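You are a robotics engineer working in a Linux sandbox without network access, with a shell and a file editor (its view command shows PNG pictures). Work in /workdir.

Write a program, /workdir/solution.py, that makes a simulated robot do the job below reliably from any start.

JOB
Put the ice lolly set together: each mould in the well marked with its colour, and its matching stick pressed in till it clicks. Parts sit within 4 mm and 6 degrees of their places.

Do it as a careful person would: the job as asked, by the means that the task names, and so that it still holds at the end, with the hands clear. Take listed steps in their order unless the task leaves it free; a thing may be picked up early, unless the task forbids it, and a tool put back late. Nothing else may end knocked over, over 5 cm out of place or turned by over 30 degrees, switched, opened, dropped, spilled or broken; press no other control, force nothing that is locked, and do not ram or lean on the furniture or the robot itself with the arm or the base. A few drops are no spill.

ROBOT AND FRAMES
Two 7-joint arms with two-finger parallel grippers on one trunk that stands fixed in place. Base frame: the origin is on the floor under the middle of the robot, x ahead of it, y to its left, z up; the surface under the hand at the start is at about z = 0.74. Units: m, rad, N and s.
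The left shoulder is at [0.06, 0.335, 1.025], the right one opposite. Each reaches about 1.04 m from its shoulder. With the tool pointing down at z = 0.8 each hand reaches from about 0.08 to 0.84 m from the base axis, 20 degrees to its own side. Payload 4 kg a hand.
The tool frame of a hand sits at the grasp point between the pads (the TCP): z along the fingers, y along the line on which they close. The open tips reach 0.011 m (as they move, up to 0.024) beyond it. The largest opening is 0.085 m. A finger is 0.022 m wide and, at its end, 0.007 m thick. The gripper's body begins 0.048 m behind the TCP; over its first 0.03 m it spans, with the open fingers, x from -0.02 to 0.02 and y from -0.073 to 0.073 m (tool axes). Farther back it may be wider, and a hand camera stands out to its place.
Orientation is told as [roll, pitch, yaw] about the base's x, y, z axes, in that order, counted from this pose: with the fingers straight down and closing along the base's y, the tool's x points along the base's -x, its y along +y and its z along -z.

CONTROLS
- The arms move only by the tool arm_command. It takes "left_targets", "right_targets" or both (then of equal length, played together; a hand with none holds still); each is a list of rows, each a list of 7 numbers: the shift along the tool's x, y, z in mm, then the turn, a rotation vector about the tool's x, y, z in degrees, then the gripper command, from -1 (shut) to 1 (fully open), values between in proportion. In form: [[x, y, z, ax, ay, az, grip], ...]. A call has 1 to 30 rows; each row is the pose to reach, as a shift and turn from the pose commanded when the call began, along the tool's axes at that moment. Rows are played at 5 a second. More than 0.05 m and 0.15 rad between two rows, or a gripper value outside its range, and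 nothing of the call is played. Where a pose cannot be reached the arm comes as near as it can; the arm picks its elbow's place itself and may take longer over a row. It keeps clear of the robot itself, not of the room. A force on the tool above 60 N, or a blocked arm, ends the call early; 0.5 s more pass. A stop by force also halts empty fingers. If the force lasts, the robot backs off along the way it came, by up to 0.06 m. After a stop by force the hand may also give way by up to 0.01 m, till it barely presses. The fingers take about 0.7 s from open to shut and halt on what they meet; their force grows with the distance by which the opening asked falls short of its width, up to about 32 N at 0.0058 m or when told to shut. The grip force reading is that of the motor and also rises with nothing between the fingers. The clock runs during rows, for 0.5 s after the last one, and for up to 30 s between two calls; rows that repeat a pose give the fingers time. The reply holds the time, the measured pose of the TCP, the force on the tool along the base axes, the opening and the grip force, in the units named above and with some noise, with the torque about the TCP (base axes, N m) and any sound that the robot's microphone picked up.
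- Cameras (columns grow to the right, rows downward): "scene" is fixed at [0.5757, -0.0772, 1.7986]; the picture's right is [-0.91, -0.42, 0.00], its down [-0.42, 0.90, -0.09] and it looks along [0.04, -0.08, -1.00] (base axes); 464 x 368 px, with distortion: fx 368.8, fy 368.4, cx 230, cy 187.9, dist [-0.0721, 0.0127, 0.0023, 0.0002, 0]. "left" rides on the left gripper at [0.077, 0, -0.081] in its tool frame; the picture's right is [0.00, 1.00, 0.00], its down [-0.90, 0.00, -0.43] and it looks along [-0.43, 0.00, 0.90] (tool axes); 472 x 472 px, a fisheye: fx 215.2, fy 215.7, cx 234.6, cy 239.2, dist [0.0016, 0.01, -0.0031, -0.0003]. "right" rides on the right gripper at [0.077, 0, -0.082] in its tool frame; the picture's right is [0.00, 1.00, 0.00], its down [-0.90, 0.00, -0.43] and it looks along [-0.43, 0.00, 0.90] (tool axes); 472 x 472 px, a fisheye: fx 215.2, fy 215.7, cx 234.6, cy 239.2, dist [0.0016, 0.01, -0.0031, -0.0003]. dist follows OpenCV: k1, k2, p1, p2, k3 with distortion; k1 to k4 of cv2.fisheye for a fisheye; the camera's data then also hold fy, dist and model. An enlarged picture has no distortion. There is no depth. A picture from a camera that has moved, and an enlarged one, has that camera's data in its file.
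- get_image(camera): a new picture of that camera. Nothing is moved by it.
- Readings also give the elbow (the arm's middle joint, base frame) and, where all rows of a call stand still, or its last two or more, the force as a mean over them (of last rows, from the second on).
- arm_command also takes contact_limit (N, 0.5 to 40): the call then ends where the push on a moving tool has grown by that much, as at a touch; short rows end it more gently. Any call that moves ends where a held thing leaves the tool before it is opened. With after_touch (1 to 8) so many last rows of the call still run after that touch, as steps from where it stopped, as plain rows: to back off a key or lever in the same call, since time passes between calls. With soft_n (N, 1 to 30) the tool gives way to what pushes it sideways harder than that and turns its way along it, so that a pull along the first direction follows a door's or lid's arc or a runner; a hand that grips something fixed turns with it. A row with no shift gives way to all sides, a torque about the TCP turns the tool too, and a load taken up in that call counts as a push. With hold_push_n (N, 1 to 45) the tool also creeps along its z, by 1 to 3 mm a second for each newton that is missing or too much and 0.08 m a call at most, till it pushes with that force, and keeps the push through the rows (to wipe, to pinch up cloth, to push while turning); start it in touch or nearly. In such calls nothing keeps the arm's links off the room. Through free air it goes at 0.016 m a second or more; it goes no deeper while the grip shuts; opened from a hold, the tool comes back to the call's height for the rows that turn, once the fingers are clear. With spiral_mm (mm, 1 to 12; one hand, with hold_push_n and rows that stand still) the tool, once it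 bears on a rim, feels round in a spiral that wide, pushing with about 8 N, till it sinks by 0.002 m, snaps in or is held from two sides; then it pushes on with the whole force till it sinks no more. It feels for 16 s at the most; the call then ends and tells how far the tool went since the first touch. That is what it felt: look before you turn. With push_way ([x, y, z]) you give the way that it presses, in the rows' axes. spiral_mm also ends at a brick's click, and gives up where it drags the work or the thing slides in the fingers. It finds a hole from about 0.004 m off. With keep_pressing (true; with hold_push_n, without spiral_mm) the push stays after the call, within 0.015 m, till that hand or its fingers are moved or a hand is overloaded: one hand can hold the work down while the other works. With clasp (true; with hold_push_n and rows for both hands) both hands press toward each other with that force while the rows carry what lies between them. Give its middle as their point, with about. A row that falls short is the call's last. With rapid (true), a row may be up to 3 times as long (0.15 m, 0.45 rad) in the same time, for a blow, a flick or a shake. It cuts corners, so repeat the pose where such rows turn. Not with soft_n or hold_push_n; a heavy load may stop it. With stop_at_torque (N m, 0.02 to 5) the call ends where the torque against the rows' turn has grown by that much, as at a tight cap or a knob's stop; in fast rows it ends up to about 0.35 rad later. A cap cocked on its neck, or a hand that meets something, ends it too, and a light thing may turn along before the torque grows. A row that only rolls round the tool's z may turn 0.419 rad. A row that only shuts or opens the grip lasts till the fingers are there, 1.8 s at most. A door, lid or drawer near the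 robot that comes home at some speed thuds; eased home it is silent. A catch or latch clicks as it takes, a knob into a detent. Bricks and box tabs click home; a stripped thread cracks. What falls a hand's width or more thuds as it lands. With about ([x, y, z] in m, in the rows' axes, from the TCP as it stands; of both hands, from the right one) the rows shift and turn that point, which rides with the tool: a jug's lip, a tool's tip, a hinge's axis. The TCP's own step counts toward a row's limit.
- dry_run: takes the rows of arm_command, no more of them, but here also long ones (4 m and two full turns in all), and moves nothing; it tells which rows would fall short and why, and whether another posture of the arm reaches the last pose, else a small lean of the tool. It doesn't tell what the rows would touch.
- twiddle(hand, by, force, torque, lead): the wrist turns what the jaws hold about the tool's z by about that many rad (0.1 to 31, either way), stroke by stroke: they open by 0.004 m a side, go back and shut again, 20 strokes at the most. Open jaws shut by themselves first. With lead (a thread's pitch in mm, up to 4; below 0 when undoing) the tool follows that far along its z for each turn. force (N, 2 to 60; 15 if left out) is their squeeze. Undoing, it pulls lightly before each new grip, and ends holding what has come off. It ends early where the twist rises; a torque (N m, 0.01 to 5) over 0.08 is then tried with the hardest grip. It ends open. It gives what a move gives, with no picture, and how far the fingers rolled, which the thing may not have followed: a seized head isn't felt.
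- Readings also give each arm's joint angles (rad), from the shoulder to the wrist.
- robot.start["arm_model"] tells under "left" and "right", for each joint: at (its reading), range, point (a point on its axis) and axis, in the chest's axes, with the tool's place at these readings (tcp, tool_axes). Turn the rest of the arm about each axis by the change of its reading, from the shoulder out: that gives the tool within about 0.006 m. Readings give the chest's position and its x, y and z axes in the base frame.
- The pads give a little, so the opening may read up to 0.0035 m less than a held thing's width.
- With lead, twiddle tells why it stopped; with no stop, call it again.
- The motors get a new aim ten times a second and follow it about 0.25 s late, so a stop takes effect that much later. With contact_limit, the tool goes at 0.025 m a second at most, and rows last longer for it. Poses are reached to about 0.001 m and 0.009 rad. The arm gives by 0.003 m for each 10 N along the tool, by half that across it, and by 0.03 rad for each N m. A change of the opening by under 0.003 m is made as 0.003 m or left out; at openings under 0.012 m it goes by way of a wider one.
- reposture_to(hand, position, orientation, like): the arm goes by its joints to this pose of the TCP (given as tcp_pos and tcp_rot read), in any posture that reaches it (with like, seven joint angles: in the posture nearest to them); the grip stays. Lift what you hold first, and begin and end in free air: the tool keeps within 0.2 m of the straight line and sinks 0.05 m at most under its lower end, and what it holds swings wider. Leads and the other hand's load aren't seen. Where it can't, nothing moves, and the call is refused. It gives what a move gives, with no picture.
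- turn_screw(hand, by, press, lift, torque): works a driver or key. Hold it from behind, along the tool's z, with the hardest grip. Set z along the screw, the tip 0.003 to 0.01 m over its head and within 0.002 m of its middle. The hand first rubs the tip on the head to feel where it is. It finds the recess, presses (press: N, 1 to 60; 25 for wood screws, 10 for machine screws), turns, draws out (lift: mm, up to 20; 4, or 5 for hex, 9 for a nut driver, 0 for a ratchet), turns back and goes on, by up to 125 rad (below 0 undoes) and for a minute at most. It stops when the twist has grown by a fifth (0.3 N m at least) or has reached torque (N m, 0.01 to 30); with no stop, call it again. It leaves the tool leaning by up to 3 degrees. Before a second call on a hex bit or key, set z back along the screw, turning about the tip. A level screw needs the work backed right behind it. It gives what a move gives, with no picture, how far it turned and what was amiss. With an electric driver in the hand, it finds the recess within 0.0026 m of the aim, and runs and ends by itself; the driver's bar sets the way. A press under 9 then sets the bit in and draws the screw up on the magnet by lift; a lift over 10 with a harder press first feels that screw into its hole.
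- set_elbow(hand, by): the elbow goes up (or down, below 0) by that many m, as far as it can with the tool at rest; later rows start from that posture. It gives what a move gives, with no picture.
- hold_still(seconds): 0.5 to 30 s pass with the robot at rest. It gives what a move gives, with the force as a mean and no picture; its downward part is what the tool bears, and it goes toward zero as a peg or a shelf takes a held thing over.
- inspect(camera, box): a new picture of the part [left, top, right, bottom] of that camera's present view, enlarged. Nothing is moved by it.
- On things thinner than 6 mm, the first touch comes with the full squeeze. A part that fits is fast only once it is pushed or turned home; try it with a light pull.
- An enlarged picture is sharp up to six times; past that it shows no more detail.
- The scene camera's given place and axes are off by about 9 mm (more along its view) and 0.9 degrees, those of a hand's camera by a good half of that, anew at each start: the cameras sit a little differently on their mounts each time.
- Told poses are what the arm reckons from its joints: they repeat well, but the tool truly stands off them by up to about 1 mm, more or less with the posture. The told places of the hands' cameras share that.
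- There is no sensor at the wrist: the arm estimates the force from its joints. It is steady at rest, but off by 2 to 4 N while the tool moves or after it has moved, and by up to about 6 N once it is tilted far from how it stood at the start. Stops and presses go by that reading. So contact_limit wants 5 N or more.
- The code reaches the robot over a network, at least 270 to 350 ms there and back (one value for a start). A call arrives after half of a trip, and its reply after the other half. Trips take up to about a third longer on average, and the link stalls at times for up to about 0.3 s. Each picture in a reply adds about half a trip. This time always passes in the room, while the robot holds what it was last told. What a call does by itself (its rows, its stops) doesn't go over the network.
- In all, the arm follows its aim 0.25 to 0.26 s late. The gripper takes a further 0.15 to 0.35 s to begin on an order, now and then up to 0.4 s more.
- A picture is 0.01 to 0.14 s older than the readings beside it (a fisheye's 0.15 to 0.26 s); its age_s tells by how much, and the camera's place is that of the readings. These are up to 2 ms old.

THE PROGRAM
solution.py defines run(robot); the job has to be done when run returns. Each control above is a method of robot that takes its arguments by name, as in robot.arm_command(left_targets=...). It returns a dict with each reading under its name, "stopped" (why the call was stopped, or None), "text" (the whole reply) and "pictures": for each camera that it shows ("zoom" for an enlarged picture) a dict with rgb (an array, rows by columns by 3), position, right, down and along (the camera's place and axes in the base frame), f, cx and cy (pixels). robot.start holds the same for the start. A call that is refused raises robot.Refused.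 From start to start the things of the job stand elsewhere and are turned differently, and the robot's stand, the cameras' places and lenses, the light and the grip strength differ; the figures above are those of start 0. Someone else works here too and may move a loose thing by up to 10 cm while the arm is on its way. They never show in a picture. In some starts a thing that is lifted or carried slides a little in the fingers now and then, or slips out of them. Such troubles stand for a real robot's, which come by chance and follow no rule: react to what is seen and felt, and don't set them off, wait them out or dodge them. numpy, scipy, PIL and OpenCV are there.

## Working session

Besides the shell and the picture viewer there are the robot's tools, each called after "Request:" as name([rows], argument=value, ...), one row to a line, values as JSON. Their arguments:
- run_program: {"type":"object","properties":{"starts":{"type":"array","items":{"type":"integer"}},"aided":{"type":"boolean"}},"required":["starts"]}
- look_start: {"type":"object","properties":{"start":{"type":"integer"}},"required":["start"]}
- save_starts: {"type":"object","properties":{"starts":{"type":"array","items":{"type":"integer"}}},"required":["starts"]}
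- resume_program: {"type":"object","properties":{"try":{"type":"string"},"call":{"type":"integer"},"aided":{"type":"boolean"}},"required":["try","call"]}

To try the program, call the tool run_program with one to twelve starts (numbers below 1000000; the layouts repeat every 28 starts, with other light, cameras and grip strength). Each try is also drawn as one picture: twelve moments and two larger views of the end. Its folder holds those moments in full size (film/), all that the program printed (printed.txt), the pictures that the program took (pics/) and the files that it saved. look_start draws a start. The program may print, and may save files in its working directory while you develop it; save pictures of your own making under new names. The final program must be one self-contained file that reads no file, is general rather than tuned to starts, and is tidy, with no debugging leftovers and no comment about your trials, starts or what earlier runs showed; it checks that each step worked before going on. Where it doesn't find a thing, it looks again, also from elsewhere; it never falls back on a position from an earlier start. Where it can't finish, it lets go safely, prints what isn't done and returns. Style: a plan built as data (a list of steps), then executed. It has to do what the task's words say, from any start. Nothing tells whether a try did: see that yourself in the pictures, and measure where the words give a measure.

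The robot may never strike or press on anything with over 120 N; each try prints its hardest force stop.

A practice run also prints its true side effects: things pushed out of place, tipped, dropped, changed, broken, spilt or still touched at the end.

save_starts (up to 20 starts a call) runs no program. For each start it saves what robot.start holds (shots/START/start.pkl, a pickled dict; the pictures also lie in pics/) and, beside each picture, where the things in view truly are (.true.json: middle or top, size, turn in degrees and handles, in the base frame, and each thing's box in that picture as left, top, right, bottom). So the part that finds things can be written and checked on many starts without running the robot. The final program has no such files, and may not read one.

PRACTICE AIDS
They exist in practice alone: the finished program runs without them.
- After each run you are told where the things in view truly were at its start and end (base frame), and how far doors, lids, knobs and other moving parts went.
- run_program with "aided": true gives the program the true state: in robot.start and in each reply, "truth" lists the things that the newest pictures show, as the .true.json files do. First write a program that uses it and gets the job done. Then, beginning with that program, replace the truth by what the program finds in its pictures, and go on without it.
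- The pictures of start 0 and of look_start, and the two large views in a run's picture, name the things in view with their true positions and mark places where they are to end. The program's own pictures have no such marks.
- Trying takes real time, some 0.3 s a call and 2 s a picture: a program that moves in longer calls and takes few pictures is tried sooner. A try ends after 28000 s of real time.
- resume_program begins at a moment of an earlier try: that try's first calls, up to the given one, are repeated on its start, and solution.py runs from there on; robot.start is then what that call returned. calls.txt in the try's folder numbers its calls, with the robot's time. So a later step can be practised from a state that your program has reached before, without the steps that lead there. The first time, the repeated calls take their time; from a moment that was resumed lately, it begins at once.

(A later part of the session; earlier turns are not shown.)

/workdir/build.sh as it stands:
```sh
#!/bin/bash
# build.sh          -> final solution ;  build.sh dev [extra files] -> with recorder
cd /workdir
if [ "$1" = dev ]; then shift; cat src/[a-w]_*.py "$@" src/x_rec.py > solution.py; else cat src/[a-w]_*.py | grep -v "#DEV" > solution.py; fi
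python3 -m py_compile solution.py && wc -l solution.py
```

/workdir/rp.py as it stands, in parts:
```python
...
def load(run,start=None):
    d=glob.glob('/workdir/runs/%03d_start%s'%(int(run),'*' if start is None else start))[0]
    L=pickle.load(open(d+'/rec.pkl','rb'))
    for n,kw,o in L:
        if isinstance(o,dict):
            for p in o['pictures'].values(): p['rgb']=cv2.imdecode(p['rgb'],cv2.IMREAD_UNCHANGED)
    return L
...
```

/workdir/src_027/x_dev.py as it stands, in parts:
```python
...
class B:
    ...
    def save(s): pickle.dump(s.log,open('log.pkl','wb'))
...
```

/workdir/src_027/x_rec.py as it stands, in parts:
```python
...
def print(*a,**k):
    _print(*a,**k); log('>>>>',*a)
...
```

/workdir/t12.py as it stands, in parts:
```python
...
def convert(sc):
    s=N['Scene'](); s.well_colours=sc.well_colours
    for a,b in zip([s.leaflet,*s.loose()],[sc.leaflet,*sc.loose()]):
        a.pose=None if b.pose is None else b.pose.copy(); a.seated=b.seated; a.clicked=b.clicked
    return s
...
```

Request:
run_program(starts=[263257,296102,382708,471441,299131,907629,822230,443027,447452,320811,774720,354890], aided=false)

```text
start 263257: the program ran to its end; ended at 1444 s after 650 calls; force stops 0; side effects: none; picture: runs/028_start263257/film.png
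truly, at the start (base frame, m): lolly stand middle [0.543, -0.151, 0.76], turned -89.0 degrees; red lolly mould middle [0.333, 0.147, 0.782], turned 82.0 degrees; orange lolly mould middle [0.425, -0.268, 0.782], turned 83.0 degrees; yellow lolly mould middle [0.505, -0.376, 0.782], turned 120.0 degrees; green lolly mould middle [0.519, 0.14, 0.782], turned -51.0 degrees; blue lolly mould middle [0.615, 0.125, 0.782], turned 49.0 degrees; purple lolly mould middle [0.737, -0.15, 0.782], turned 61.0 degrees; red lolly stick middle [0.431, -0.675, 0.76], turned -147.0 degrees; orange lolly stick middle [0.7, 0.015, 0.76], turned 141.0 degrees; yellow lolly stick middle [0.786, 0.224, 0.76], turned 6.0 degrees; green lolly stick middle [0.724, -0.381, 0.76], turned 171.0 degrees; blue lolly stick middle [0.629, -0.426, 0.76], turned 112.0 degrees; purple lolly stick middle [0.702, 0.155, 0.76], turned 94.0 degrees; stick holder middle [0.56, 0.3, 0.772], turned -90.0 degrees; stick holder middle [0.56, -0.58, 0.772], turned -90.0 degrees
truly, at the end (base frame, m): lolly stand middle [0.544, -0.151, 0.76], turned -89.0 degrees; red lolly mould middle [0.512, -0.077, 0.786], turned -89.0 degrees; orange lolly mould middle [0.515, -0.151, 0.786], turned 91.0 degrees; yellow lolly mould middle [0.516, -0.226, 0.786], turned 91.0 degrees; green lolly mould middle [0.579, -0.075, 0.786], turned -89.0 degrees; blue lolly mould middle [0.58, -0.151, 0.786], turned -89.0 degrees; purple lolly mould middle [0.582, -0.224, 0.786], turned 91.0 degrees; red lolly stick middle [0.512, -0.077, 0.819], turned 91.0 degrees; orange lolly stick middle [0.515, -0.152, 0.819], turned 91.0 degrees; yellow lolly stick middle [0.516, -0.226, 0.819], turned 91.0 degrees; green lolly stick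 middle [0.579, -0.075, 0.819], turned 91.0 degrees; blue lolly stick middle [0.58, -0.151, 0.819], turned 91.0 degrees; purple lolly stick middle [0.582, -0.225, 0.819], turned 91.0 degrees; stick holder middle [0.56, -0.58, 0.772], turned -90.0 degrees
All moulds are in their wells, and all sticks clicked in.

start 296102: the program ran to its end; ended at 1322 s after 585 calls; force stops 0; side effects: none; picture: runs/028_start296102/film.png
truly, at the start (base frame, m): lolly stand middle [0.675, 0.011, 0.76], turned 13.0 degrees; red lolly mould middle [0.602, -0.189, 0.782], turned -83.0 degrees; orange lolly mould middle [0.835, -0.175, 0.782], turned -99.0 degrees; yellow lolly mould middle [0.531, -0.213, 0.782], turned 16.0 degrees; green lolly mould middle [0.634, 0.317, 0.782], turned -26.0 degrees; blue lolly mould middle [0.518, -0.147, 0.782], turned -46.0 degrees; purple lolly mould middle [0.574, -0.33, 0.782], turned 102.0 degrees; red lolly stick middle [0.833, -0.353, 0.76], turned -157.0 degrees; orange lolly stick middle [0.703, 0.246, 0.76], turned -88.0 degrees; yellow lolly stick middle [0.427, 0.343, 0.76], turned -44.0 degrees; green lolly stick middle [0.462, -0.311, 0.76], turned -172.0 degrees; blue lolly stick middle [0.676, -0.307, 0.76], turned 39.0 degrees; purple lolly stick middle [0.411, 0.183, 0.76], turned -161.0 degrees; stick holder middle [0.61, -0.48, 0.772], turned -90.0 degrees; stick holder middle [0.61, 0.4, 0.772], turned -90.0 degrees
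truly, at the end (base frame, m): lolly stand middle [0.676, 0.011, 0.76], turned 13.0 degrees; red lolly mould middle [0.61, -0.034, 0.786], turned -167.0 degrees; orange lolly mould middle [0.682, -0.018, 0.786], turned 13.0 degrees; yellow lolly mould middle [0.757, -0.002, 0.786], turned 13.0 degrees; green lolly mould middle [0.596, 0.03, 0.786], turned 13.0 degrees; blue lolly mould middle [0.669, 0.046, 0.786], turned 13.0 degrees; purple lolly mould middle [0.742, 0.062, 0.786], turned 13.0 degrees; red lolly stick middle [0.611, -0.034, 0.819], turned -167.0 degrees; orange lolly stick middle [0.683, -0.018, 0.819], turned -167.0 degrees; yellow lolly stick middle [0.757, -0.001, 0.819], turned 13.0 degrees; green lolly stick middle [0.596, 0.03, 0.819], turned 13.0 degrees; blue lolly stick middle [0.669, 0.046, 0.819], turned 13.0 degrees; purple lolly stick middle [0.743, 0.062, 0.819], turned 13.0 degrees; stick holder middle [0.61, -0.48, 0.772], turned -90.0 degrees
All moulds are in their wells, and all sticks clicked in.

start 382708: the program ran to its end; ended at 1520 s after 694 calls; force stops 0; side effects: none; picture: runs/028_start382708/film.png
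truly, at the start (base frame, m): lolly stand middle [0.713, -0.163, 0.76], turned -175.0 degrees; red lolly mould middle [0.429, -0.31, 0.782], turned 25.0 degrees; orange lolly mould middle [0.622, -0.356, 0.782], turned -44.0 degrees; yellow lolly mould middle [0.455, -0.108, 0.782], turned -171.0 degrees; green lolly mould middle [0.528, -0.293, 0.782], turned 17.0 degrees; blue lolly mould middle [0.392, -0.1, 0.782], turned 109.0 degrees; purple lolly mould middle [0.498, -0.515, 0.782], turned -154.0 degrees; red lolly stick middle [0.761, -0.601, 0.76], turned 163.0 degrees; orange lolly stick middle [0.738, 0.324, 0.76], turned 119.0 degrees; yellow lolly stick middle [0.396, 0.049, 0.76], turned 89.0 degrees; green lolly stick middle [0.422, -0.482, 0.76], turned -1.0 degrees; blue lolly stick middle [0.744, -0.348, 0.76], turned 109.0 degrees; purple lolly stick middle [0.395, 0.186, 0.76], turned -103.0 degrees; stick holder middle [0.543, 0.306, 0.772], turned -106.0 degrees
truly, at the end (base frame, m): lolly stand middle [0.714, -0.163, 0.76], turned -175.0 degrees; red lolly mould middle [0.786, -0.127, 0.786], turned -175.0 degrees; orange lolly mould middle [0.712, -0.134, 0.786], turned 5.0 degrees; yellow lolly mould middle [0.637, -0.141, 0.786], turned -174.0 degrees; green lolly mould middle [0.792, -0.192, 0.786], turned 6.0 degrees; blue lolly mould middle [0.717, -0.2, 0.786], turned -175.0 degrees; purple lolly mould middle [0.643, -0.207, 0.786], turned -175.0 degrees; red lolly stick middle [0.786, -0.127, 0.819], turned 6.0 degrees; orange lolly stick middle [0.712, -0.134, 0.819], turned 5.0 degrees; yellow lolly stick middle [0.637, -0.141, 0.819], turned 5.0 degrees; green lolly stick middle [0.793, -0.192, 0.819], turned 6.0 degrees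; blue lolly stick middle [0.717, -0.2, 0.819], turned 5.0 degrees; purple lolly stick middle [0.644, -0.207, 0.819], turned 6.0 degrees; stick holder middle [0.56, -0.63, 0.772], turned -90.0 degrees
seat stick orange: the orange stick slipped out of the fingers
All moulds are in their wells, and all sticks clicked in.

start 471441: the program ran to its end; ended at 1382 s after 637 calls; force stops 0; side effects: none; picture: runs/028_start471441/film.png
truly, at the start (base frame, m): lolly stand middle [0.607, -0.112, 0.76], turned -99.0 degrees; red lolly mould middle [0.472, 0.201, 0.782], turned -129.0 degrees; orange lolly mould middle [0.548, -0.292, 0.782], turned -169.0 degrees; yellow lolly mould middle [0.735, -0.29, 0.782], turned 148.0 degrees; green lolly mould middle [0.423, -0.059, 0.782], turned 33.0 degrees; blue lolly mould middle [0.44, 0.012, 0.782], turned 90.0 degrees; purple lolly mould middle [0.752, -0.545, 0.782], turned -28.0 degrees; red lolly stick middle [0.362, -0.441, 0.76], turned -74.0 degrees; orange lolly stick middle [0.48, 0.101, 0.76], turned -95.0 degrees; yellow lolly stick middle [0.726, 0.227, 0.76], turned -176.0 degrees; green lolly stick middle [0.494, -0.605, 0.759], turned -137.0 degrees; blue lolly stick middle [0.594, -0.397, 0.76], turned 46.0 degrees; purple lolly stick middle [0.587, 0.426, 0.76], turned 152.0 degrees; stick holder middle [0.533, 0.345, 0.772], turned -95.0 degrees; stick holder middle [0.56, -0.53, 0.772], turned -90.0 degrees
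truly, at the end (base frame, m): lolly stand middle [0.608, -0.111, 0.76], turned -99.0 degrees; red lolly mould middle [0.591, -0.032, 0.786], turned -99.0 degrees; orange lolly mould middle [0.579, -0.106, 0.786], turned -99.0 degrees; yellow lolly mould middle [0.566, -0.18, 0.786], turned 81.0 degrees; green lolly mould middle [0.656, -0.043, 0.786], turned 81.0 degrees; blue lolly mould middle [0.644, -0.116, 0.786], turned 81.0 degrees; purple lolly mould middle [0.633, -0.19, 0.786], turned 81.0 degrees; red lolly stick middle [0.591, -0.032, 0.819], turned 81.0 degrees; orange lolly stick middle [0.579, -0.105, 0.819], turned 82.0 degrees; yellow lolly stick middle [0.566, -0.181, 0.819], turned 81.0 degrees; green lolly stick middle [0.655, -0.043, 0.819], turned 81.0 degrees; blue lolly stick middle [0.644, -0.116, 0.819], turned 81.0 degrees; purple lolly stick middle [0.633, -0.19, 0.819], turned 81.0 degrees; stick holder middle [0.56, -0.53, 0.772], turned -90.0 degrees
All moulds are in their wells, and all sticks clicked in.

start 299131: the program ran to its end; ended at 1457 s after 686 calls; force stops 0; side effects: none; picture: runs/028_start299131/film.png
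truly, at the start (base frame, m): lolly stand middle [0.598, -0.138, 0.76], turned -89.0 degrees; red lolly mould middle [0.44, -0.203, 0.782], turned -52.0 degrees; orange lolly mould middle [0.465, -0.124, 0.782], turned 121.0 degrees; yellow lolly mould middle [0.441, -0.319, 0.782], turned -54.0 degrees; green lolly mould middle [0.358, 0.056, 0.782], turned -47.0 degrees; blue lolly mould middle [0.735, -0.205, 0.782], turned -118.0 degrees; purple lolly mould middle [0.617, -0.316, 0.782], turned -110.0 degrees; red lolly stick middle [0.792, -0.556, 0.76], turned 179.0 degrees; orange lolly stick middle [0.809, 0.323, 0.76], turned 30.0 degrees; yellow lolly stick middle [0.498, 0.065, 0.76], turned 15.0 degrees; green lolly stick middle [0.532, -0.403, 0.76], turned 88.0 degrees; blue lolly stick middle [0.659, -0.489, 0.76], turned -59.0 degrees; purple lolly stick middle [0.609, 0.178, 0.76], turned 101.0 degrees; stick holder middle [0.61, -0.58, 0.772], turned -90.0 degrees; stick holder middle [0.693, 0.334, 0.772], turned -122.0 degrees
truly, at the end (base frame, m): lolly stand middle [0.6, -0.138, 0.76], turned -89.0 degrees; red lolly mould middle [0.569, -0.063, 0.786], turned -89.0 degrees; orange lolly mould middle [0.571, -0.138, 0.786], turned 91.0 degrees; yellow lolly mould middle [0.573, -0.214, 0.786], turned -89.0 degrees; green lolly mould middle [0.635, -0.062, 0.786], turned -89.0 degrees; blue lolly mould middle [0.637, -0.138, 0.786], turned -89.0 degrees; purple lolly mould middle [0.638, -0.212, 0.786], turned -89.0 degrees; red lolly stick middle [0.569, -0.063, 0.819], turned 91.0 degrees; orange lolly stick middle [0.571, -0.139, 0.819], turned 91.0 degrees; yellow lolly stick middle [0.573, -0.215, 0.819], turned 91.0 degrees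; green lolly stick middle [0.635, -0.063, 0.819], turned 91.0 degrees; blue lolly stick middle [0.637, -0.138, 0.819], turned 91.0 degrees; purple lolly stick middle [0.638, -0.212, 0.819], turned 91.0 degrees; stick holder middle [0.61, -0.58, 0.772], turned -90.0 degrees
All moulds are in their wells, and all sticks clicked in.

start 907629: the program ran to its end; ended at 1349 s after 627 calls; force stops 0; side effects: none; picture: runs/028_start907629/film.png
truly, at the start (base frame, m): lolly stand middle [0.552, -0.269, 0.76], turned -21.0 degrees; red lolly mould middle [0.743, 0.001, 0.782], turned -155.0 degrees; orange lolly mould middle [0.769, -0.28, 0.782], turned -29.0 degrees; yellow lolly mould middle [0.418, -0.509, 0.782], turned 78.0 degrees; green lolly mould middle [0.767, -0.198, 0.782], turned -43.0 degrees; blue lolly mould middle [0.665, 0.091, 0.782], turned 48.0 degrees; purple lolly mould middle [0.67, -0.48, 0.782], turned 126.0 degrees; red lolly stick middle [0.542, -0.777, 0.76], turned 148.0 degrees; orange lolly stick middle [0.438, -0.014, 0.76], turned 145.0 degrees; yellow lolly stick middle [0.448, 0.245, 0.76], turned -50.0 degrees; green lolly stick middle [0.785, -0.727, 0.76], turned -103.0 degrees; blue lolly stick middle [0.791, -0.535, 0.76], turned 74.0 degrees; purple lolly stick middle [0.59, -0.058, 0.76], turned -22.0 degrees; stick holder middle [0.61, 0.2, 0.772], turned -90.0 degrees; stick holder middle [0.61, -0.68, 0.772], turned -90.0 degrees
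truly, at the end (base frame, m): lolly stand middle [0.552, -0.268, 0.76], turned -21.0 degrees; red lolly mould middle [0.471, -0.268, 0.786], turned -21.0 degrees; orange lolly mould middle [0.541, -0.297, 0.786], turned -21.0 degrees; yellow lolly mould middle [0.611, -0.323, 0.786], turned 159.0 degrees; green lolly mould middle [0.496, -0.207, 0.786], turned -22.0 degrees; blue lolly mould middle [0.566, -0.235, 0.786], turned -22.0 degrees; purple lolly mould middle [0.635, -0.262, 0.786], turned 159.0 degrees; red lolly stick middle [0.471, -0.268, 0.819], turned 159.0 degrees; orange lolly stick middle [0.541, -0.297, 0.819], turned 159.0 degrees; yellow lolly stick middle [0.611, -0.323, 0.819], turned 159.0 degrees; green lolly stick middle [0.497, -0.207, 0.819], turned -22.0 degrees; blue lolly stick middle [0.566, -0.235, 0.819], turned 159.0 degrees; purple lolly stick middle [0.636, -0.262, 0.819], turned 159.0 degrees; stick holder middle [0.61, -0.68, 0.772], turned -90.0 degrees
seat stick blue: the blue stick slipped out of the fingers
All moulds are in their wells, and all sticks clicked in.

start 822230: the program ran to its end; ended at 1504 s after 676 calls; force stops 0; side effects: none; picture: runs/028_start822230/film.png
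truly, at the start (base frame, m): lolly stand middle [0.571, -0.177, 0.76], turned -90.0 degrees; red lolly mould middle [0.705, 0.166, 0.782], turned 146.0 degrees; orange lolly mould middle [0.699, -0.255, 0.782], turned -20.0 degrees; yellow lolly mould middle [0.706, -0.109, 0.782], turned -177.0 degrees; green lolly mould middle [0.601, 0.054, 0.782], turned 34.0 degrees; blue lolly mould middle [0.421, -0.177, 0.782], turned 57.0 degrees; purple lolly mould middle [0.4, -0.364, 0.782], turned 52.0 degrees; red lolly stick middle [0.575, -0.434, 0.76], turned 180.0 degrees; orange lolly stick middle [0.356, 0.261, 0.76], turned 19.0 degrees; yellow lolly stick middle [0.337, 0.061, 0.76], turned 131.0 degrees; green lolly stick middle [0.667, -0.392, 0.76], turned 32.0 degrees; blue lolly stick middle [0.49, -0.47, 0.76], turned 17.0 degrees; purple lolly stick middle [0.567, 0.189, 0.76], turned 133.0 degrees; stick holder middle [0.56, -0.58, 0.772], turned -90.0 degrees; stick holder middle [0.56, 0.3, 0.772], turned -90.0 degrees
truly, at the end (base frame, m): lolly stand middle [0.572, -0.178, 0.76], turned -90.0 degrees; red lolly mould middle [0.542, -0.104, 0.786], turned 90.0 degrees; orange lolly mould middle [0.542, -0.178, 0.786], turned 90.0 degrees; yellow lolly mould middle [0.542, -0.254, 0.786], turned 90.0 degrees; green lolly mould middle [0.607, -0.103, 0.786], turned -90.0 degrees; blue lolly mould middle [0.608, -0.179, 0.786], turned 90.0 degrees; purple lolly mould middle [0.608, -0.253, 0.786], turned -90.0 degrees; red lolly stick middle [0.542, -0.105, 0.819], turned 90.0 degrees; orange lolly stick middle [0.542, -0.179, 0.819], turned 91.0 degrees; yellow lolly stick middle [0.542, -0.255, 0.819], turned 90.0 degrees; green lolly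 stick middle [0.607, -0.103, 0.819], turned 90.0 degrees; blue lolly stick middle [0.608, -0.179, 0.819], turned 90.0 degrees; purple lolly stick middle [0.608, -0.253, 0.819], turned 90.0 degrees; stick holder middle [0.56, -0.58, 0.772], turned -90.0 degrees
seat stick red: the wood holder is not where it was
All moulds are in their wells, and all sticks clicked in.

start 443027: the program ran to its end; ended at 1241 s after 581 calls; force stops 0; side effects: none; picture: runs/028_start443027/film.png
truly, at the start (base frame, m): lolly stand middle [0.561, 0.006, 0.76], turned 179.0 degrees; red lolly mould middle [0.457, -0.182, 0.782], turned 129.0 degrees; orange lolly mould middle [0.623, -0.327, 0.782], turned -66.0 degrees; yellow lolly mould middle [0.441, -0.409, 0.782], turned 156.0 degrees; green lolly mould middle [0.749, 0.114, 0.782], turned 22.0 degrees; blue lolly mould middle [0.423, 0.236, 0.782], turned -72.0 degrees; purple lolly mould middle [0.388, -0.291, 0.782], turned 147.0 degrees; red lolly stick middle [0.573, -0.207, 0.76], turned -100.0 degrees; orange lolly stick middle [0.798, 0.423, 0.76], turned 78.0 degrees; yellow lolly stick middle [0.598, 0.151, 0.76], turned -22.0 degrees; green lolly stick middle [0.622, -0.498, 0.8], turned 5.0 degrees; blue lolly stick middle [0.8, -0.234, 0.76], turned -170.0 degrees; purple lolly stick middle [0.495, 0.508, 0.76], turned -145.0 degrees; stick holder middle [0.61, 0.4, 0.772], turned -90.0 degrees
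truly, at the end (base frame, m): lolly stand middle [0.563, 0.006, 0.76], turned 179.0 degrees; red lolly mould middle [0.639, 0.034, 0.786], turned 179.0 degrees; orange lolly mould middle [0.564, 0.036, 0.786], turned 179.0 degrees; yellow lolly mould middle [0.489, 0.037, 0.786], turned 179.0 degrees; green lolly mould middle [0.638, -0.032, 0.786], turned -1.0 degrees; blue lolly mould middle [0.563, -0.03, 0.786], turned 179.0 degrees; purple lolly mould middle [0.487, -0.028, 0.786], turned 179.0 degrees; red lolly stick middle [0.64, 0.034, 0.819], turned -1.0 degrees; orange lolly stick middle [0.564, 0.036, 0.819], turned -1.0 degrees; yellow lolly stick middle [0.49, 0.037, 0.819], turned -2.0 degrees; green lolly stick middle [0.638, -0.032, 0.819], turned 179.0 degrees; blue lolly stick middle [0.563, -0.03, 0.819], turned 179.0 degrees; purple lolly stick middle [0.487, -0.028, 0.819], turned -1.0 degrees
All moulds are in their wells, and all sticks clicked in.

start 447452: the program ran to its end; ended at 1217 s after 548 calls; force stops 0; side effects: none; picture: runs/028_start447452/film.png
truly, at the start (base frame, m): lolly stand middle [0.623, -0.201, 0.76], turned -81.0 degrees; red lolly mould middle [0.712, 0.313, 0.782], turned 40.0 degrees; orange lolly mould middle [0.4, -0.317, 0.782], turned -122.0 degrees; yellow lolly mould middle [0.774, -0.439, 0.782], turned 51.0 degrees; green lolly mould middle [0.497, -0.255, 0.782], turned -62.0 degrees; blue lolly mould middle [0.564, 0.014, 0.782], turned -72.0 degrees; purple lolly mould middle [0.629, -0.374, 0.782], turned 109.0 degrees; red lolly stick middle [0.839, -0.554, 0.76], turned -136.0 degrees; orange lolly stick middle [0.659, 0.212, 0.76], turned 96.0 degrees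; yellow lolly stick middle [0.466, 0.303, 0.76], turned 135.0 degrees; green lolly stick middle [0.502, -0.481, 0.76], turned 170.0 degrees; blue lolly stick middle [0.305, -0.552, 0.76], turned -49.0 degrees; purple lolly stick middle [0.342, 0.103, 0.76], turned 105.0 degrees; stick holder middle [0.56, 0.25, 0.772], turned -90.0 degrees; stick holder middle [0.56, -0.63, 0.772], turned -90.0 degrees
truly, at the end (base frame, m): lolly stand middle [0.624, -0.2, 0.76], turned -81.0 degrees; red lolly mould middle [0.583, -0.131, 0.786], turned -81.0 degrees; orange lolly mould middle [0.595, -0.204, 0.786], turned 99.0 degrees; yellow lolly mould middle [0.606, -0.278, 0.786], turned 98.0 degrees; green lolly mould middle [0.648, -0.119, 0.786], turned -81.0 degrees; blue lolly mould middle [0.66, -0.194, 0.786], turned -81.0 degrees; purple lolly mould middle [0.671, -0.268, 0.786], turned -81.0 degrees; red lolly stick middle [0.583, -0.131, 0.819], turned 99.0 degrees; orange lolly stick middle [0.595, -0.205, 0.819], turned 99.0 degrees; yellow lolly stick middle [0.606, -0.279, 0.819], turned 98.0 degrees; green lolly stick middle [0.648, -0.119, 0.819], turned 98.0 degrees; blue lolly stick middle [0.66, -0.194, 0.819], turned 99.0 degrees; purple lolly stick middle [0.671, -0.268, 0.819], turned 98.0 degrees; stick holder middle [0.56, -0.63, 0.772], turned -90.0 degrees
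All moulds are in their wells, and all sticks clicked in.

start 320811: the program ran to its end; ended at 1405 s after 648 calls; force stops 0; side effects: none; picture: runs/028_start320811/film.png
truly, at the start (base frame, m): lolly stand middle [0.773, -0.038, 0.76], turned 82.0 degrees; red lolly mould middle [0.582, -0.214, 0.782], turned -116.0 degrees; orange lolly mould middle [0.637, -0.112, 0.782], turned -157.0 degrees; yellow lolly mould middle [0.664, -0.204, 0.782], turned 21.0 degrees; green lolly mould middle [0.613, -0.015, 0.782], turned -65.0 degrees; blue lolly mould middle [0.643, -0.328, 0.782], turned 144.0 degrees; purple lolly mould middle [0.731, -0.511, 0.782], turned 62.0 degrees; red lolly stick middle [0.769, -0.327, 0.76], turned -124.0 degrees; orange lolly stick middle [0.396, 0.098, 0.76], turned -178.0 degrees; yellow lolly stick middle [0.492, 0.025, 0.76], turned -46.0 degrees; green lolly stick middle [0.524, -0.783, 0.76], turned 106.0 degrees; blue lolly stick middle [0.597, -0.432, 0.76], turned 95.0 degrees; purple lolly stick middle [0.54, 0.283, 0.76], turned 143.0 degrees; stick holder middle [0.648, 0.228, 0.772], turned -93.0 degrees
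truly, at the end (base frame, m): lolly stand middle [0.776, -0.038, 0.76], turned 82.0 degrees; red lolly mould middle [0.795, -0.116, 0.786], turned -98.0 degrees; orange lolly mould middle [0.806, -0.042, 0.786], turned -98.0 degrees; yellow lolly mould middle [0.816, 0.032, 0.786], turned 82.0 degrees; green lolly mould middle [0.73, -0.106, 0.786], turned -98.0 degrees; blue lolly mould middle [0.74, -0.032, 0.786], turned -98.0 degrees; purple lolly mould middle [0.751, 0.042, 0.786], turned 82.0 degrees; red lolly stick middle [0.795, -0.116, 0.82], turned 82.0 degrees; orange lolly stick middle [0.806, -0.042, 0.819], turned 82.0 degrees; yellow lolly stick middle [0.816, 0.032, 0.819], turned 82.0 degrees; green lolly stick middle [0.73, -0.106, 0.819], turned 81.0 degrees; blue lolly stick middle [0.74, -0.033, 0.819], turned 81.0 degrees; purple lolly stick middle [0.751, 0.042, 0.819], turned 82.0 degrees; stick holder middle [0.564, -0.718, 0.772], turned -91.0 degrees
All moulds are in their wells, and all sticks clicked in.

start 774720: the program ran to its end; ended at 1324 s after 623 calls; force stops 0; side effects: none; picture: runs/028_start774720/film.png
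truly, at the start (base frame, m): lolly stand middle [0.423, -0.18, 0.76], turned -23.0 degrees; red lolly mould middle [0.39, -0.005, 0.782], turned 141.0 degrees; orange lolly mould middle [0.71, -0.465, 0.782], turned -172.0 degrees; yellow lolly mould middle [0.773, -0.253, 0.782], turned 137.0 degrees; green lolly mould middle [0.586, 0.085, 0.782], turned -130.0 degrees; blue lolly mould middle [0.702, 0.064, 0.782], turned -45.0 degrees; purple lolly mould middle [0.64, -0.194, 0.782], turned 178.0 degrees; red lolly stick middle [0.641, -0.308, 0.76], turned 33.0 degrees; orange lolly stick middle [0.697, 0.307, 0.76], turned -15.0 degrees; yellow lolly stick middle [0.481, 0.003, 0.76], turned 6.0 degrees; green lolly stick middle [0.473, -0.588, 0.76], turned -135.0 degrees; blue lolly stick middle [0.476, -0.359, 0.76], turned -86.0 degrees; purple lolly stick middle [0.545, 0.316, 0.799], turned -8.0 degrees; stick holder middle [0.567, 0.281, 0.772], turned -82.0 degrees; stick holder middle [0.588, -0.555, 0.772], turned -88.0 degrees
truly, at the end (base frame, m): lolly stand middle [0.423, -0.181, 0.76], turned -23.0 degrees; red lolly mould middle [0.342, -0.178, 0.786], turned 157.0 degrees; orange lolly mould middle [0.411, -0.208, 0.786], turned -23.0 degrees; yellow lolly mould middle [0.48, -0.239, 0.786], turned -24.0 degrees; green lolly mould middle [0.369, -0.118, 0.786], turned 156.0 degrees; blue lolly mould middle [0.437, -0.148, 0.786], turned -23.0 degrees; purple lolly mould middle [0.507, -0.179, 0.786], turned 157.0 degrees; red lolly stick middle [0.342, -0.178, 0.819], turned -24.0 degrees; orange lolly stick middle [0.411, -0.208, 0.819], turned -24.0 degrees; yellow lolly stick middle [0.479, -0.239, 0.819], turned 156.0 degrees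; green lolly stick middle [0.369, -0.118, 0.819], turned -24.0 degrees; blue lolly stick middle [0.438, -0.148, 0.819], turned -24.0 degrees; purple lolly stick middle [0.507, -0.179, 0.819], turned -24.0 degrees; stick holder middle [0.588, -0.555, 0.772], turned -88.0 degrees
All moulds are in their wells, and all sticks clicked in.

start 354890: the program ran to its end; ended at 1561 s after 722 calls; force stops 0; side effects: none; picture: runs/028_start354890/film.png
truly, at the start (base frame, m): lolly stand middle [0.604, -0.254, 0.76], turned -137.0 degrees; red lolly mould middle [0.352, -0.072, 0.782], turned 160.0 degrees; orange lolly mould middle [0.616, -0.452, 0.782], turned 142.0 degrees; yellow lolly mould middle [0.458, -0.576, 0.782], turned -96.0 degrees; green lolly mould middle [0.476, 0.105, 0.782], turned -71.0 degrees; blue lolly mould middle [0.556, 0.122, 0.782], turned 133.0 degrees; purple lolly mould middle [0.43, -0.245, 0.782], turned 87.0 degrees; red lolly stick middle [0.581, -0.781, 0.76], turned -160.0 degrees; orange lolly stick middle [0.573, -0.035, 0.76], turned 108.0 degrees; yellow lolly stick middle [0.36, 0.104, 0.76], turned 22.0 degrees; green lolly stick middle [0.38, -0.338, 0.76], turned -152.0 degrees; blue lolly stick middle [0.308, -0.694, 0.76], turned -96.0 degrees; purple lolly stick middle [0.643, 0.095, 0.76], turned -2.0 degrees; stick holder middle [0.56, 0.25, 0.772], turned -90.0 degrees
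truly, at the end (base frame, m): lolly stand middle [0.605, -0.254, 0.76], turned -137.0 degrees; red lolly mould middle [0.64, -0.181, 0.786], turned 43.0 degrees; orange lolly mould middle [0.585, -0.232, 0.786], turned -136.0 degrees; yellow lolly mould middle [0.53, -0.283, 0.786], turned -136.0 degrees; green lolly mould middle [0.685, -0.229, 0.786], turned -137.0 degrees; blue lolly mould middle [0.63, -0.28, 0.786], turned -137.0 degrees; purple lolly mould middle [0.576, -0.331, 0.786], turned 43.0 degrees; red lolly stick middle [0.64, -0.18, 0.819], turned -137.0 degrees; orange lolly stick middle [0.586, -0.232, 0.819], turned 44.0 degrees; yellow lolly stick middle [0.53, -0.284, 0.819], turned 43.0 degrees; green lolly stick middle [0.685, -0.229, 0.819], turned 44.0 degrees; blue lolly stick middle [0.631, -0.279, 0.819], turned 43.0 degrees; purple lolly stick middle [0.576, -0.331, 0.819], turned 42.0 degrees; stick holder middle [0.624, -0.657, 0.772], turned -75.0 degrees
seat mould blue: the blue mould slipped out of the fingers
seat mould blue: the blue mould slipped out of the fingers
seat stick blue: the blue stick slipped out of the fingers
All moulds are in their wells, and all sticks clicked in.
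```

```bash
cd /workdir && ./build.sh dev
```

```text
2249 solution.py
```

Request:
run_program(starts=[320811,936575], aided=true)

```text
start 320811: the program ran to its end; ended at 1386 s after 641 calls; force stops 0; side effects: none; picture: runs/029_start320811/film.png
truly, at the start (base frame, m): lolly stand middle [0.773, -0.038, 0.76], turned 82.0 degrees; red lolly mould middle [0.582, -0.214, 0.782], turned -116.0 degrees; orange lolly mould middle [0.637, -0.112, 0.782], turned -157.0 degrees; yellow lolly mould middle [0.664, -0.204, 0.782], turned 21.0 degrees; green lolly mould middle [0.613, -0.015, 0.782], turned -65.0 degrees; blue lolly mould middle [0.643, -0.328, 0.782], turned 144.0 degrees; purple lolly mould middle [0.731, -0.511, 0.782], turned 62.0 degrees; red lolly stick middle [0.769, -0.327, 0.76], turned -124.0 degrees; orange lolly stick middle [0.396, 0.098, 0.76], turned -178.0 degrees; yellow lolly stick middle [0.492, 0.025, 0.76], turned -46.0 degrees; green lolly stick middle [0.524, -0.783, 0.76], turned 106.0 degrees; blue lolly stick middle [0.597, -0.432, 0.76], turned 95.0 degrees; purple lolly stick middle [0.54, 0.283, 0.76], turned 143.0 degrees; stick holder middle [0.648, 0.228, 0.772], turned -93.0 degrees
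truly, at the end (base frame, m): lolly stand middle [0.778, -0.039, 0.76], turned 81.0 degrees; red lolly mould middle [0.797, -0.117, 0.786], turned -99.0 degrees; orange lolly mould middle [0.808, -0.044, 0.786], turned -99.0 degrees; yellow lolly mould middle [0.819, 0.031, 0.786], turned 81.0 degrees; green lolly mould middle [0.732, -0.108, 0.786], turned -99.0 degrees; blue lolly mould middle [0.743, -0.033, 0.786], turned -99.0 degrees; purple lolly mould middle [0.754, 0.04, 0.786], turned 81.0 degrees; red lolly stick middle [0.797, -0.117, 0.819], turned 82.0 degrees; orange lolly stick middle [0.809, -0.044, 0.819], turned 81.0 degrees; yellow lolly stick middle [0.819, 0.031, 0.819], turned 81.0 degrees; green lolly stick middle [0.732, -0.108, 0.819], turned 81.0 degrees; blue lolly stick middle [0.743, -0.033, 0.819], turned 81.0 degrees; purple lolly stick middle [0.754, 0.041, 0.819], turned 82.0 degrees; stick holder middle [0.564, -0.718, 0.772], turned -91.0 degrees
All moulds are in their wells, and all sticks clicked in.
calls 642 cpu 28

start 936575: the program ran to its end; ended at 1510 s after 724 calls; force stops 0; side effects: none; picture: runs/029_start936575/film.png
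truly, at the start (base frame, m): lolly stand middle [0.724, -0.343, 0.76], turned -4.0 degrees; red lolly mould middle [0.553, -0.219, 0.782], turned -65.0 degrees; orange lolly mould middle [0.546, -0.474, 0.782], turned -178.0 degrees; yellow lolly mould middle [0.691, -0.146, 0.782], turned 126.0 degrees; green lolly mould middle [0.525, -0.289, 0.782], turned -98.0 degrees; blue lolly mould middle [0.411, -0.366, 0.782], turned -4.0 degrees; purple lolly mould middle [0.555, -0.402, 0.782], turned -10.0 degrees; red lolly stick middle [0.683, -0.522, 0.76], turned 111.0 degrees; orange lolly stick middle [0.677, -0.031, 0.76], turned 27.0 degrees; yellow lolly stick middle [0.35, 0.168, 0.76], turned -8.0 degrees; green lolly stick middle [0.365, -0.549, 0.76], turned -109.0 degrees; blue lolly stick middle [0.586, -0.822, 0.76], turned 33.0 degrees; purple lolly stick middle [0.791, 0.187, 0.76], turned -69.0 degrees; stick holder middle [0.56, 0.2, 0.772], turned -90.0 degrees; stick holder middle [0.56, -0.68, 0.772], turned -90.0 degrees
truly, at the end (base frame, m): lolly stand middle [0.725, -0.344, 0.76], turned -4.0 degrees; red lolly mould middle [0.649, -0.368, 0.786], turned -5.0 degrees; orange lolly mould middle [0.724, -0.374, 0.786], turned 176.0 degrees; yellow lolly mould middle [0.797, -0.38, 0.786], turned 176.0 degrees; green lolly mould middle [0.654, -0.302, 0.786], turned -4.0 degrees; blue lolly mould middle [0.729, -0.308, 0.786], turned 176.0 degrees; purple lolly mould middle [0.803, -0.313, 0.786], turned -4.0 degrees; red lolly stick middle [0.649, -0.368, 0.819], turned 176.0 degrees; orange lolly stick middle [0.724, -0.374, 0.819], turned -4.0 degrees; yellow lolly stick middle [0.798, -0.38, 0.819], turned 176.0 degrees; green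 lolly stick middle [0.655, -0.302, 0.819], turned 176.0 degrees; blue lolly stick middle [0.729, -0.308, 0.819], turned -5.0 degrees; purple lolly stick middle [0.803, -0.313, 0.819], turned -4.0 degrees; stick holder middle [0.56, -0.68, 0.772], turned -90.0 degrees
seat stick blue: the blue stick slipped out of the fingers
seat stick orange: the orange stick slipped out of the fingers
All moulds are in their wells, and all sticks clicked in.
calls 725 cpu 49
```

```bash
cd /workdir && cp final_027.py solution.py && python3 - <<'E'
import pickle,glob,numpy as np,collections
H=collections.Counter(); ex=[]
for f in sorted(glob.glob('/workdir/runs/020_*/rec.pkl')+glob.glob('/workdir/runs/017_*/rec.pkl')+glob.glob('/workdir/runs/029_*/rec.pkl')+glob.glob('/workdir/runs/016_*/rec.pkl')):
    L=pickle.load(open(f,'rb')); snaps=sum('snap' in str(o.get('heard')) for n,k,o in L if isinstance(o,dict))
    seq=collections.defaultdict(list)
    for i,(n,k,o) in enumerate(L):
        if isinstance(o,dict):
            for t in o.get('truth',[]):
                if 'lolly stick' in t['name'] and t['tilt']<8 and .815<t['centre'][2]<.8235:
                    v=(t['centre'][2],t['tilt'])
                    if not seq[t['name']] or seq[t['name']][-1][1]!=v: seq[t['name']].append((i,v))
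    for n,s in seq.items():
        if any(v[0]>.8195 for i,v in s): print(f.split('/')[-2],n,s,[i for i,(n_,k,o) in enumerate(L) if isinstance(o,dict) and 'snap' in str(o.get('heard'))])
    H[snaps]+=1
print(H)
E
grep -h "^\[[0-9]*\] lower" runs/029_*/log.txt | grep True$ | awk '{print $3}' | sort -n | tr '\n' ' '; ls runs/028_start320811/pics/*.png | tail -30
```

```text
016_start10 green lolly stick [(482, (0.819, 1)), (483, (0.82, 1)), (484, (0.819, 0))] [340, 411, 482, 514, 548, 615]
016_start13 yellow lolly stick [(702, (0.822, 0)), (706, (0.819, 0))] [385, 454, 706, 818, 888]
016_start4 green lolly stick [(503, (0.819, 1)), (504, (0.82, 1))] [335, 399, 503, 546, 608, 673]
016_start8 purple lolly stick [(349, (0.819, 0)), (434, (0.82, 1))] [349, 434, 494, 527, 565]
029_start936575 yellow lolly stick [(541, (0.82, 1)), (542, (0.819, 1))] [337, 426, 479, 541, 642, 704]
Counter({6: 32, 5: 3, 0: 1})
0.1 0.2 0.2 0.3 0.4 0.4 0.9 1.0 1.0 1.1 1.2 1.5 runs/028_start320811/pics/594_zoom.png
runs/028_start320811/pics/599_zoom.png
runs/028_start320811/pics/606_left.png
runs/028_start320811/pics/607_zoom.png
runs/028_start320811/pics/608_zoom.png
runs/028_start320811/pics/609_zoom.png
runs/028_start320811/pics/611_zoom.png
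runs/028_start320811/pics/612_zoom.png
runs/028_start320811/pics/620_zoom.png
runs/028_start320811/pics/630_right.png
runs/028_start320811/pics/631_zoom.png
runs/028_start320811/pics/633_zoom.png
runs/028_start320811/pics/638_zoom.png
runs/028_start320811/pics/642_right.png
runs/028_start320811/pics/643_zoom.png
runs/028_start320811/pics/649_zoom.png
runs/028_start320811/pics/660_left.png
runs/028_start320811/pics/661_zoom.png
runs/028_start320811/pics/663_zoom.png
runs/028_start320811/pics/668_zoom.png
runs/028_start320811/pics/675_left.png
runs/028_start320811/pics/676_zoom.png
runs/028_start320811/pics/677_zoom.png
runs/028_start320811/pics/678_zoom.png
runs/028_start320811/pics/680_zoom.png
runs/028_start320811/pics/681_zoom.png
runs/028_start320811/pics/689_zoom.png
runs/028_start320811/pics/693_left.png
runs/028_start320811/pics/698_left.png
runs/028_start320811/pics/703_left.png
```

```bash
cd /workdir && python3 - <<'E'
from PIL import Image
import glob
ims=[Image.open('/workdir/runs/028_start320811/pics/%s.png'%n).convert('RGB') for n in ('689_zoom','693_left','698_left','703_left')]
W=Image.new('RGB',(1200,1200))
for i,im in enumerate(ims):
    if i: im=im.crop((120,80,360,320))
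    W.paste(im.resize((600,600),Image.LANCZOS),(i%2*600,i//2*600))
W.save('v/a.png')
fs=sorted(glob.glob('runs/027_*')+glob.glob('runs/028_*'))
W=Image.new('RGB',(6*300,4*300))
import json,numpy as np
for i,d in enumerate(fs):
    p=sorted(glob.glob(d+'/pics/*_left.png')+glob.glob(d+'/pics/*_right.png'),key=lambda s:int(s.split('/')[-1].split('_')[0]))[-3]
    W.paste(Image.open(p).convert('RGB').crop((120,80,360,320)).resize((300,300),Image.LANCZOS),(i%6*300,i//6*300))
W.save('v/b.png')
E
```

```text
(no output)
```

View /workdir/v/a.png

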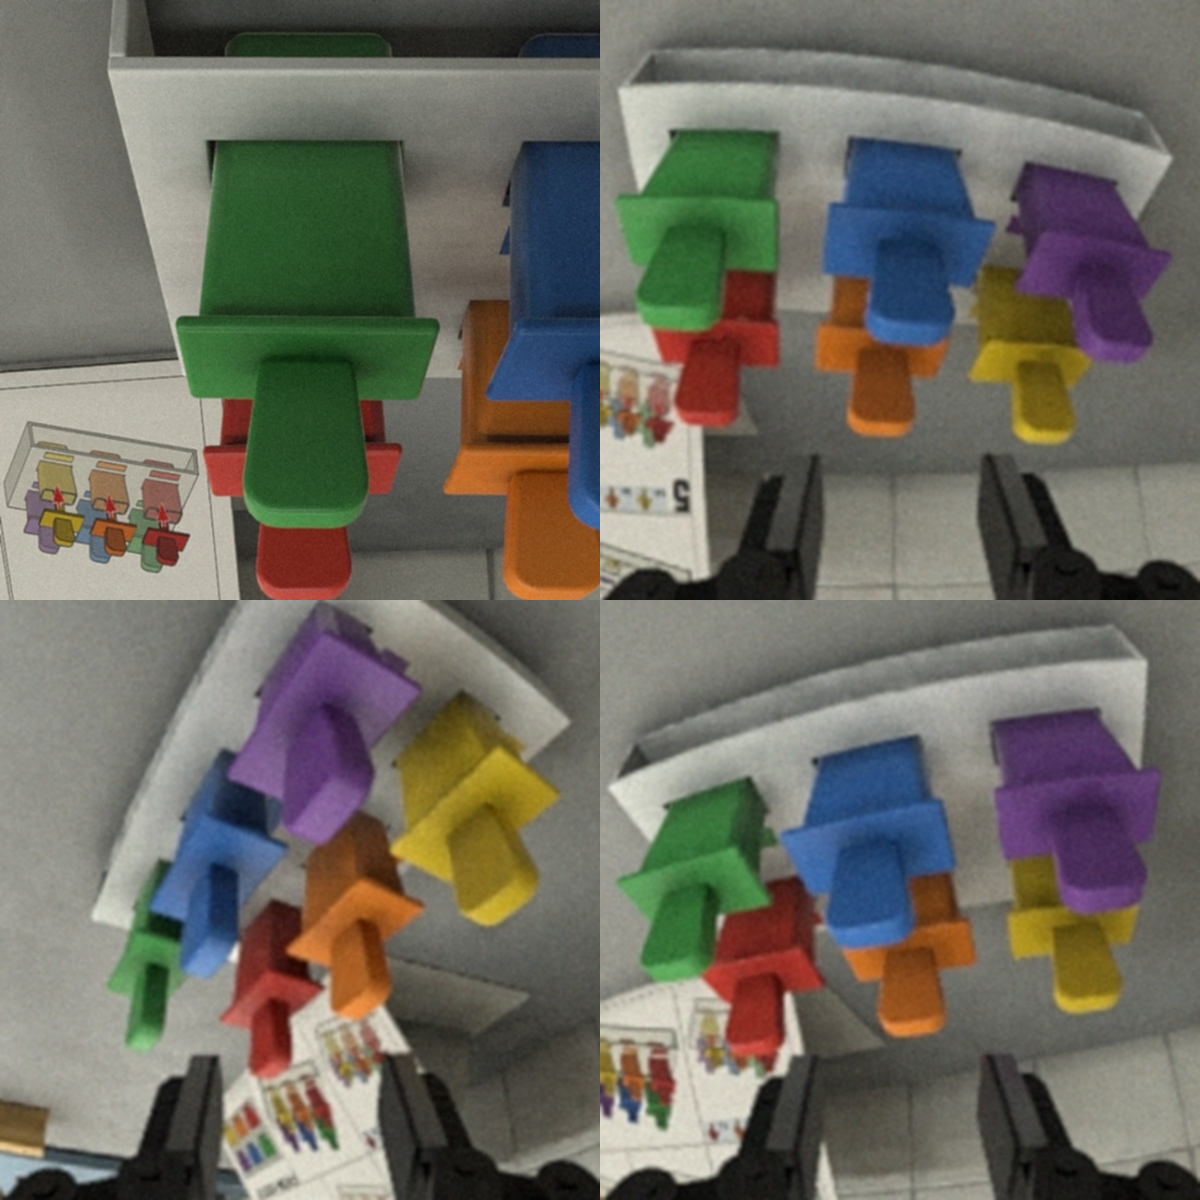

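View /workdir/v/b.png

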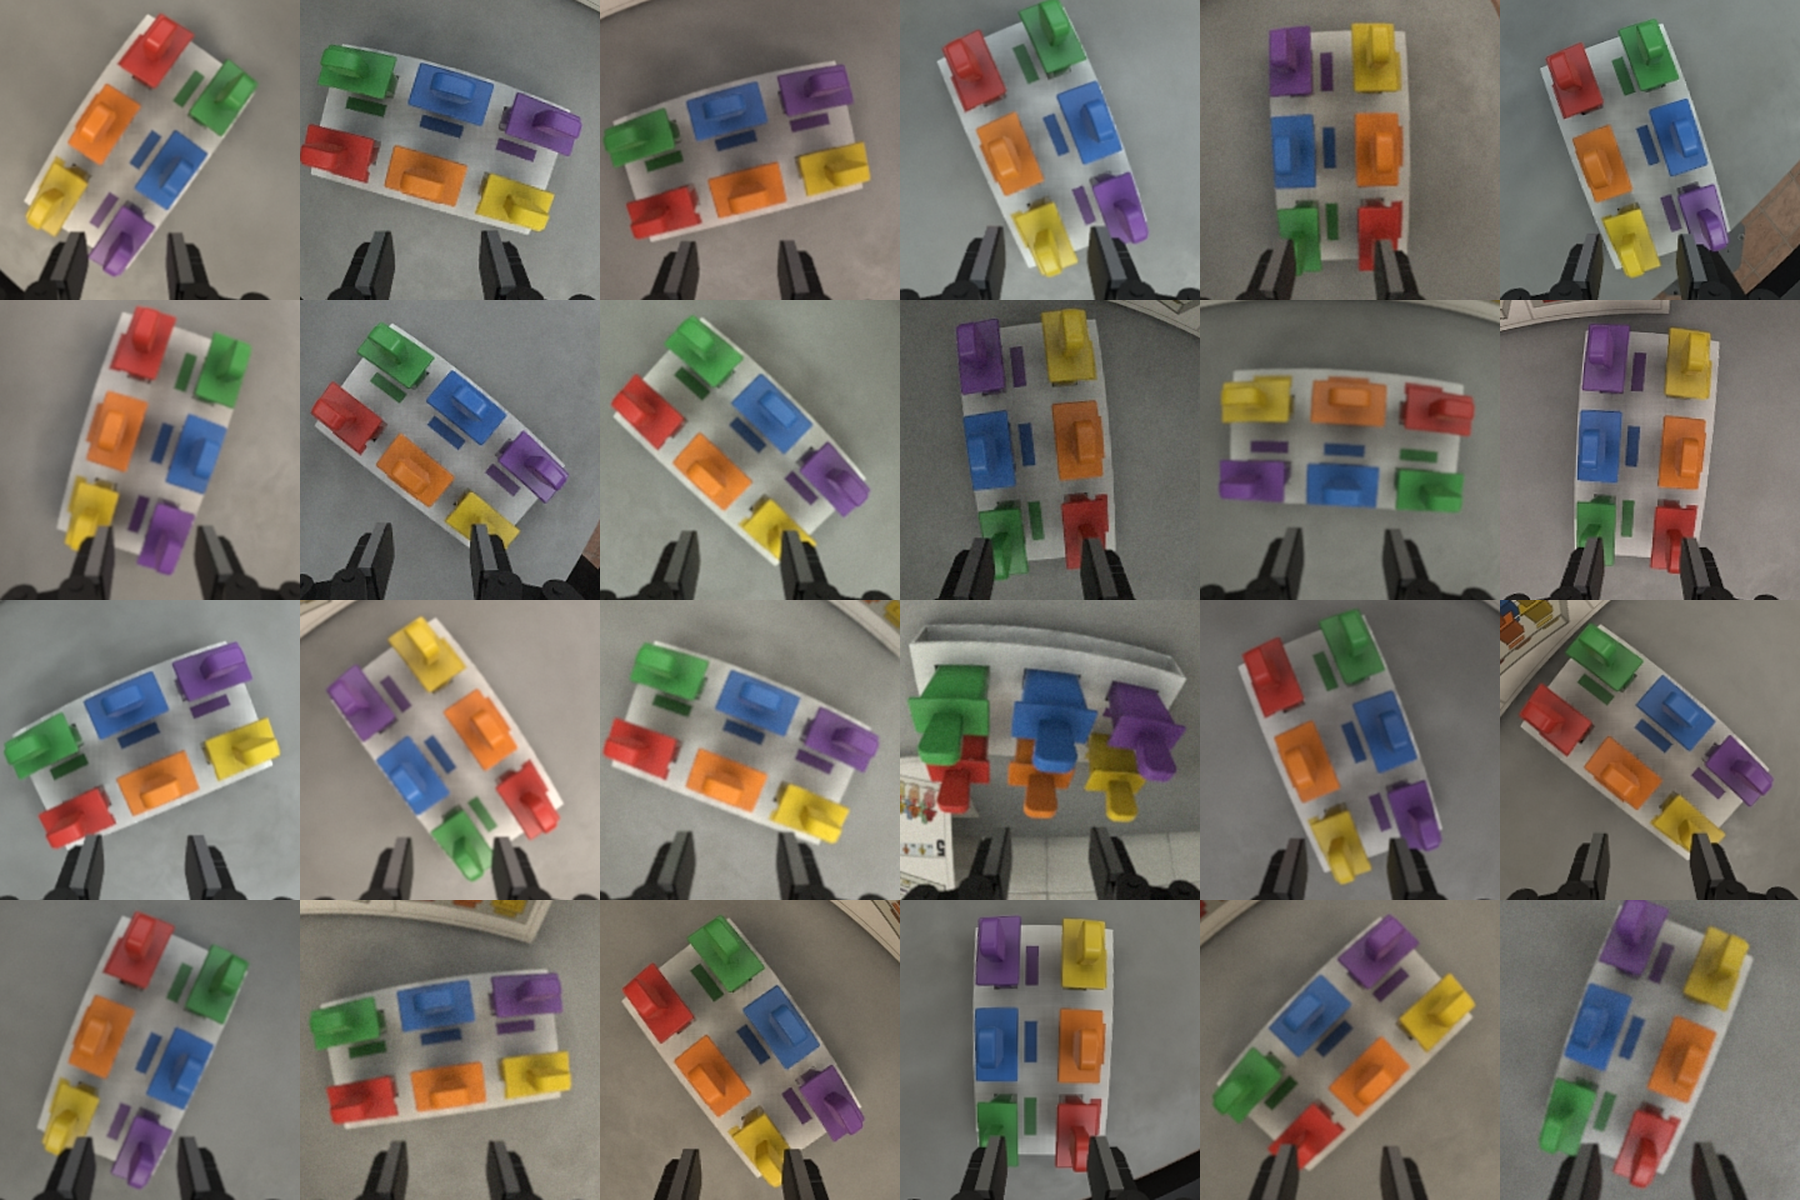

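```bash
cd /workdir && cmp solution.py final_027.py && echo same
```

```text
same
```

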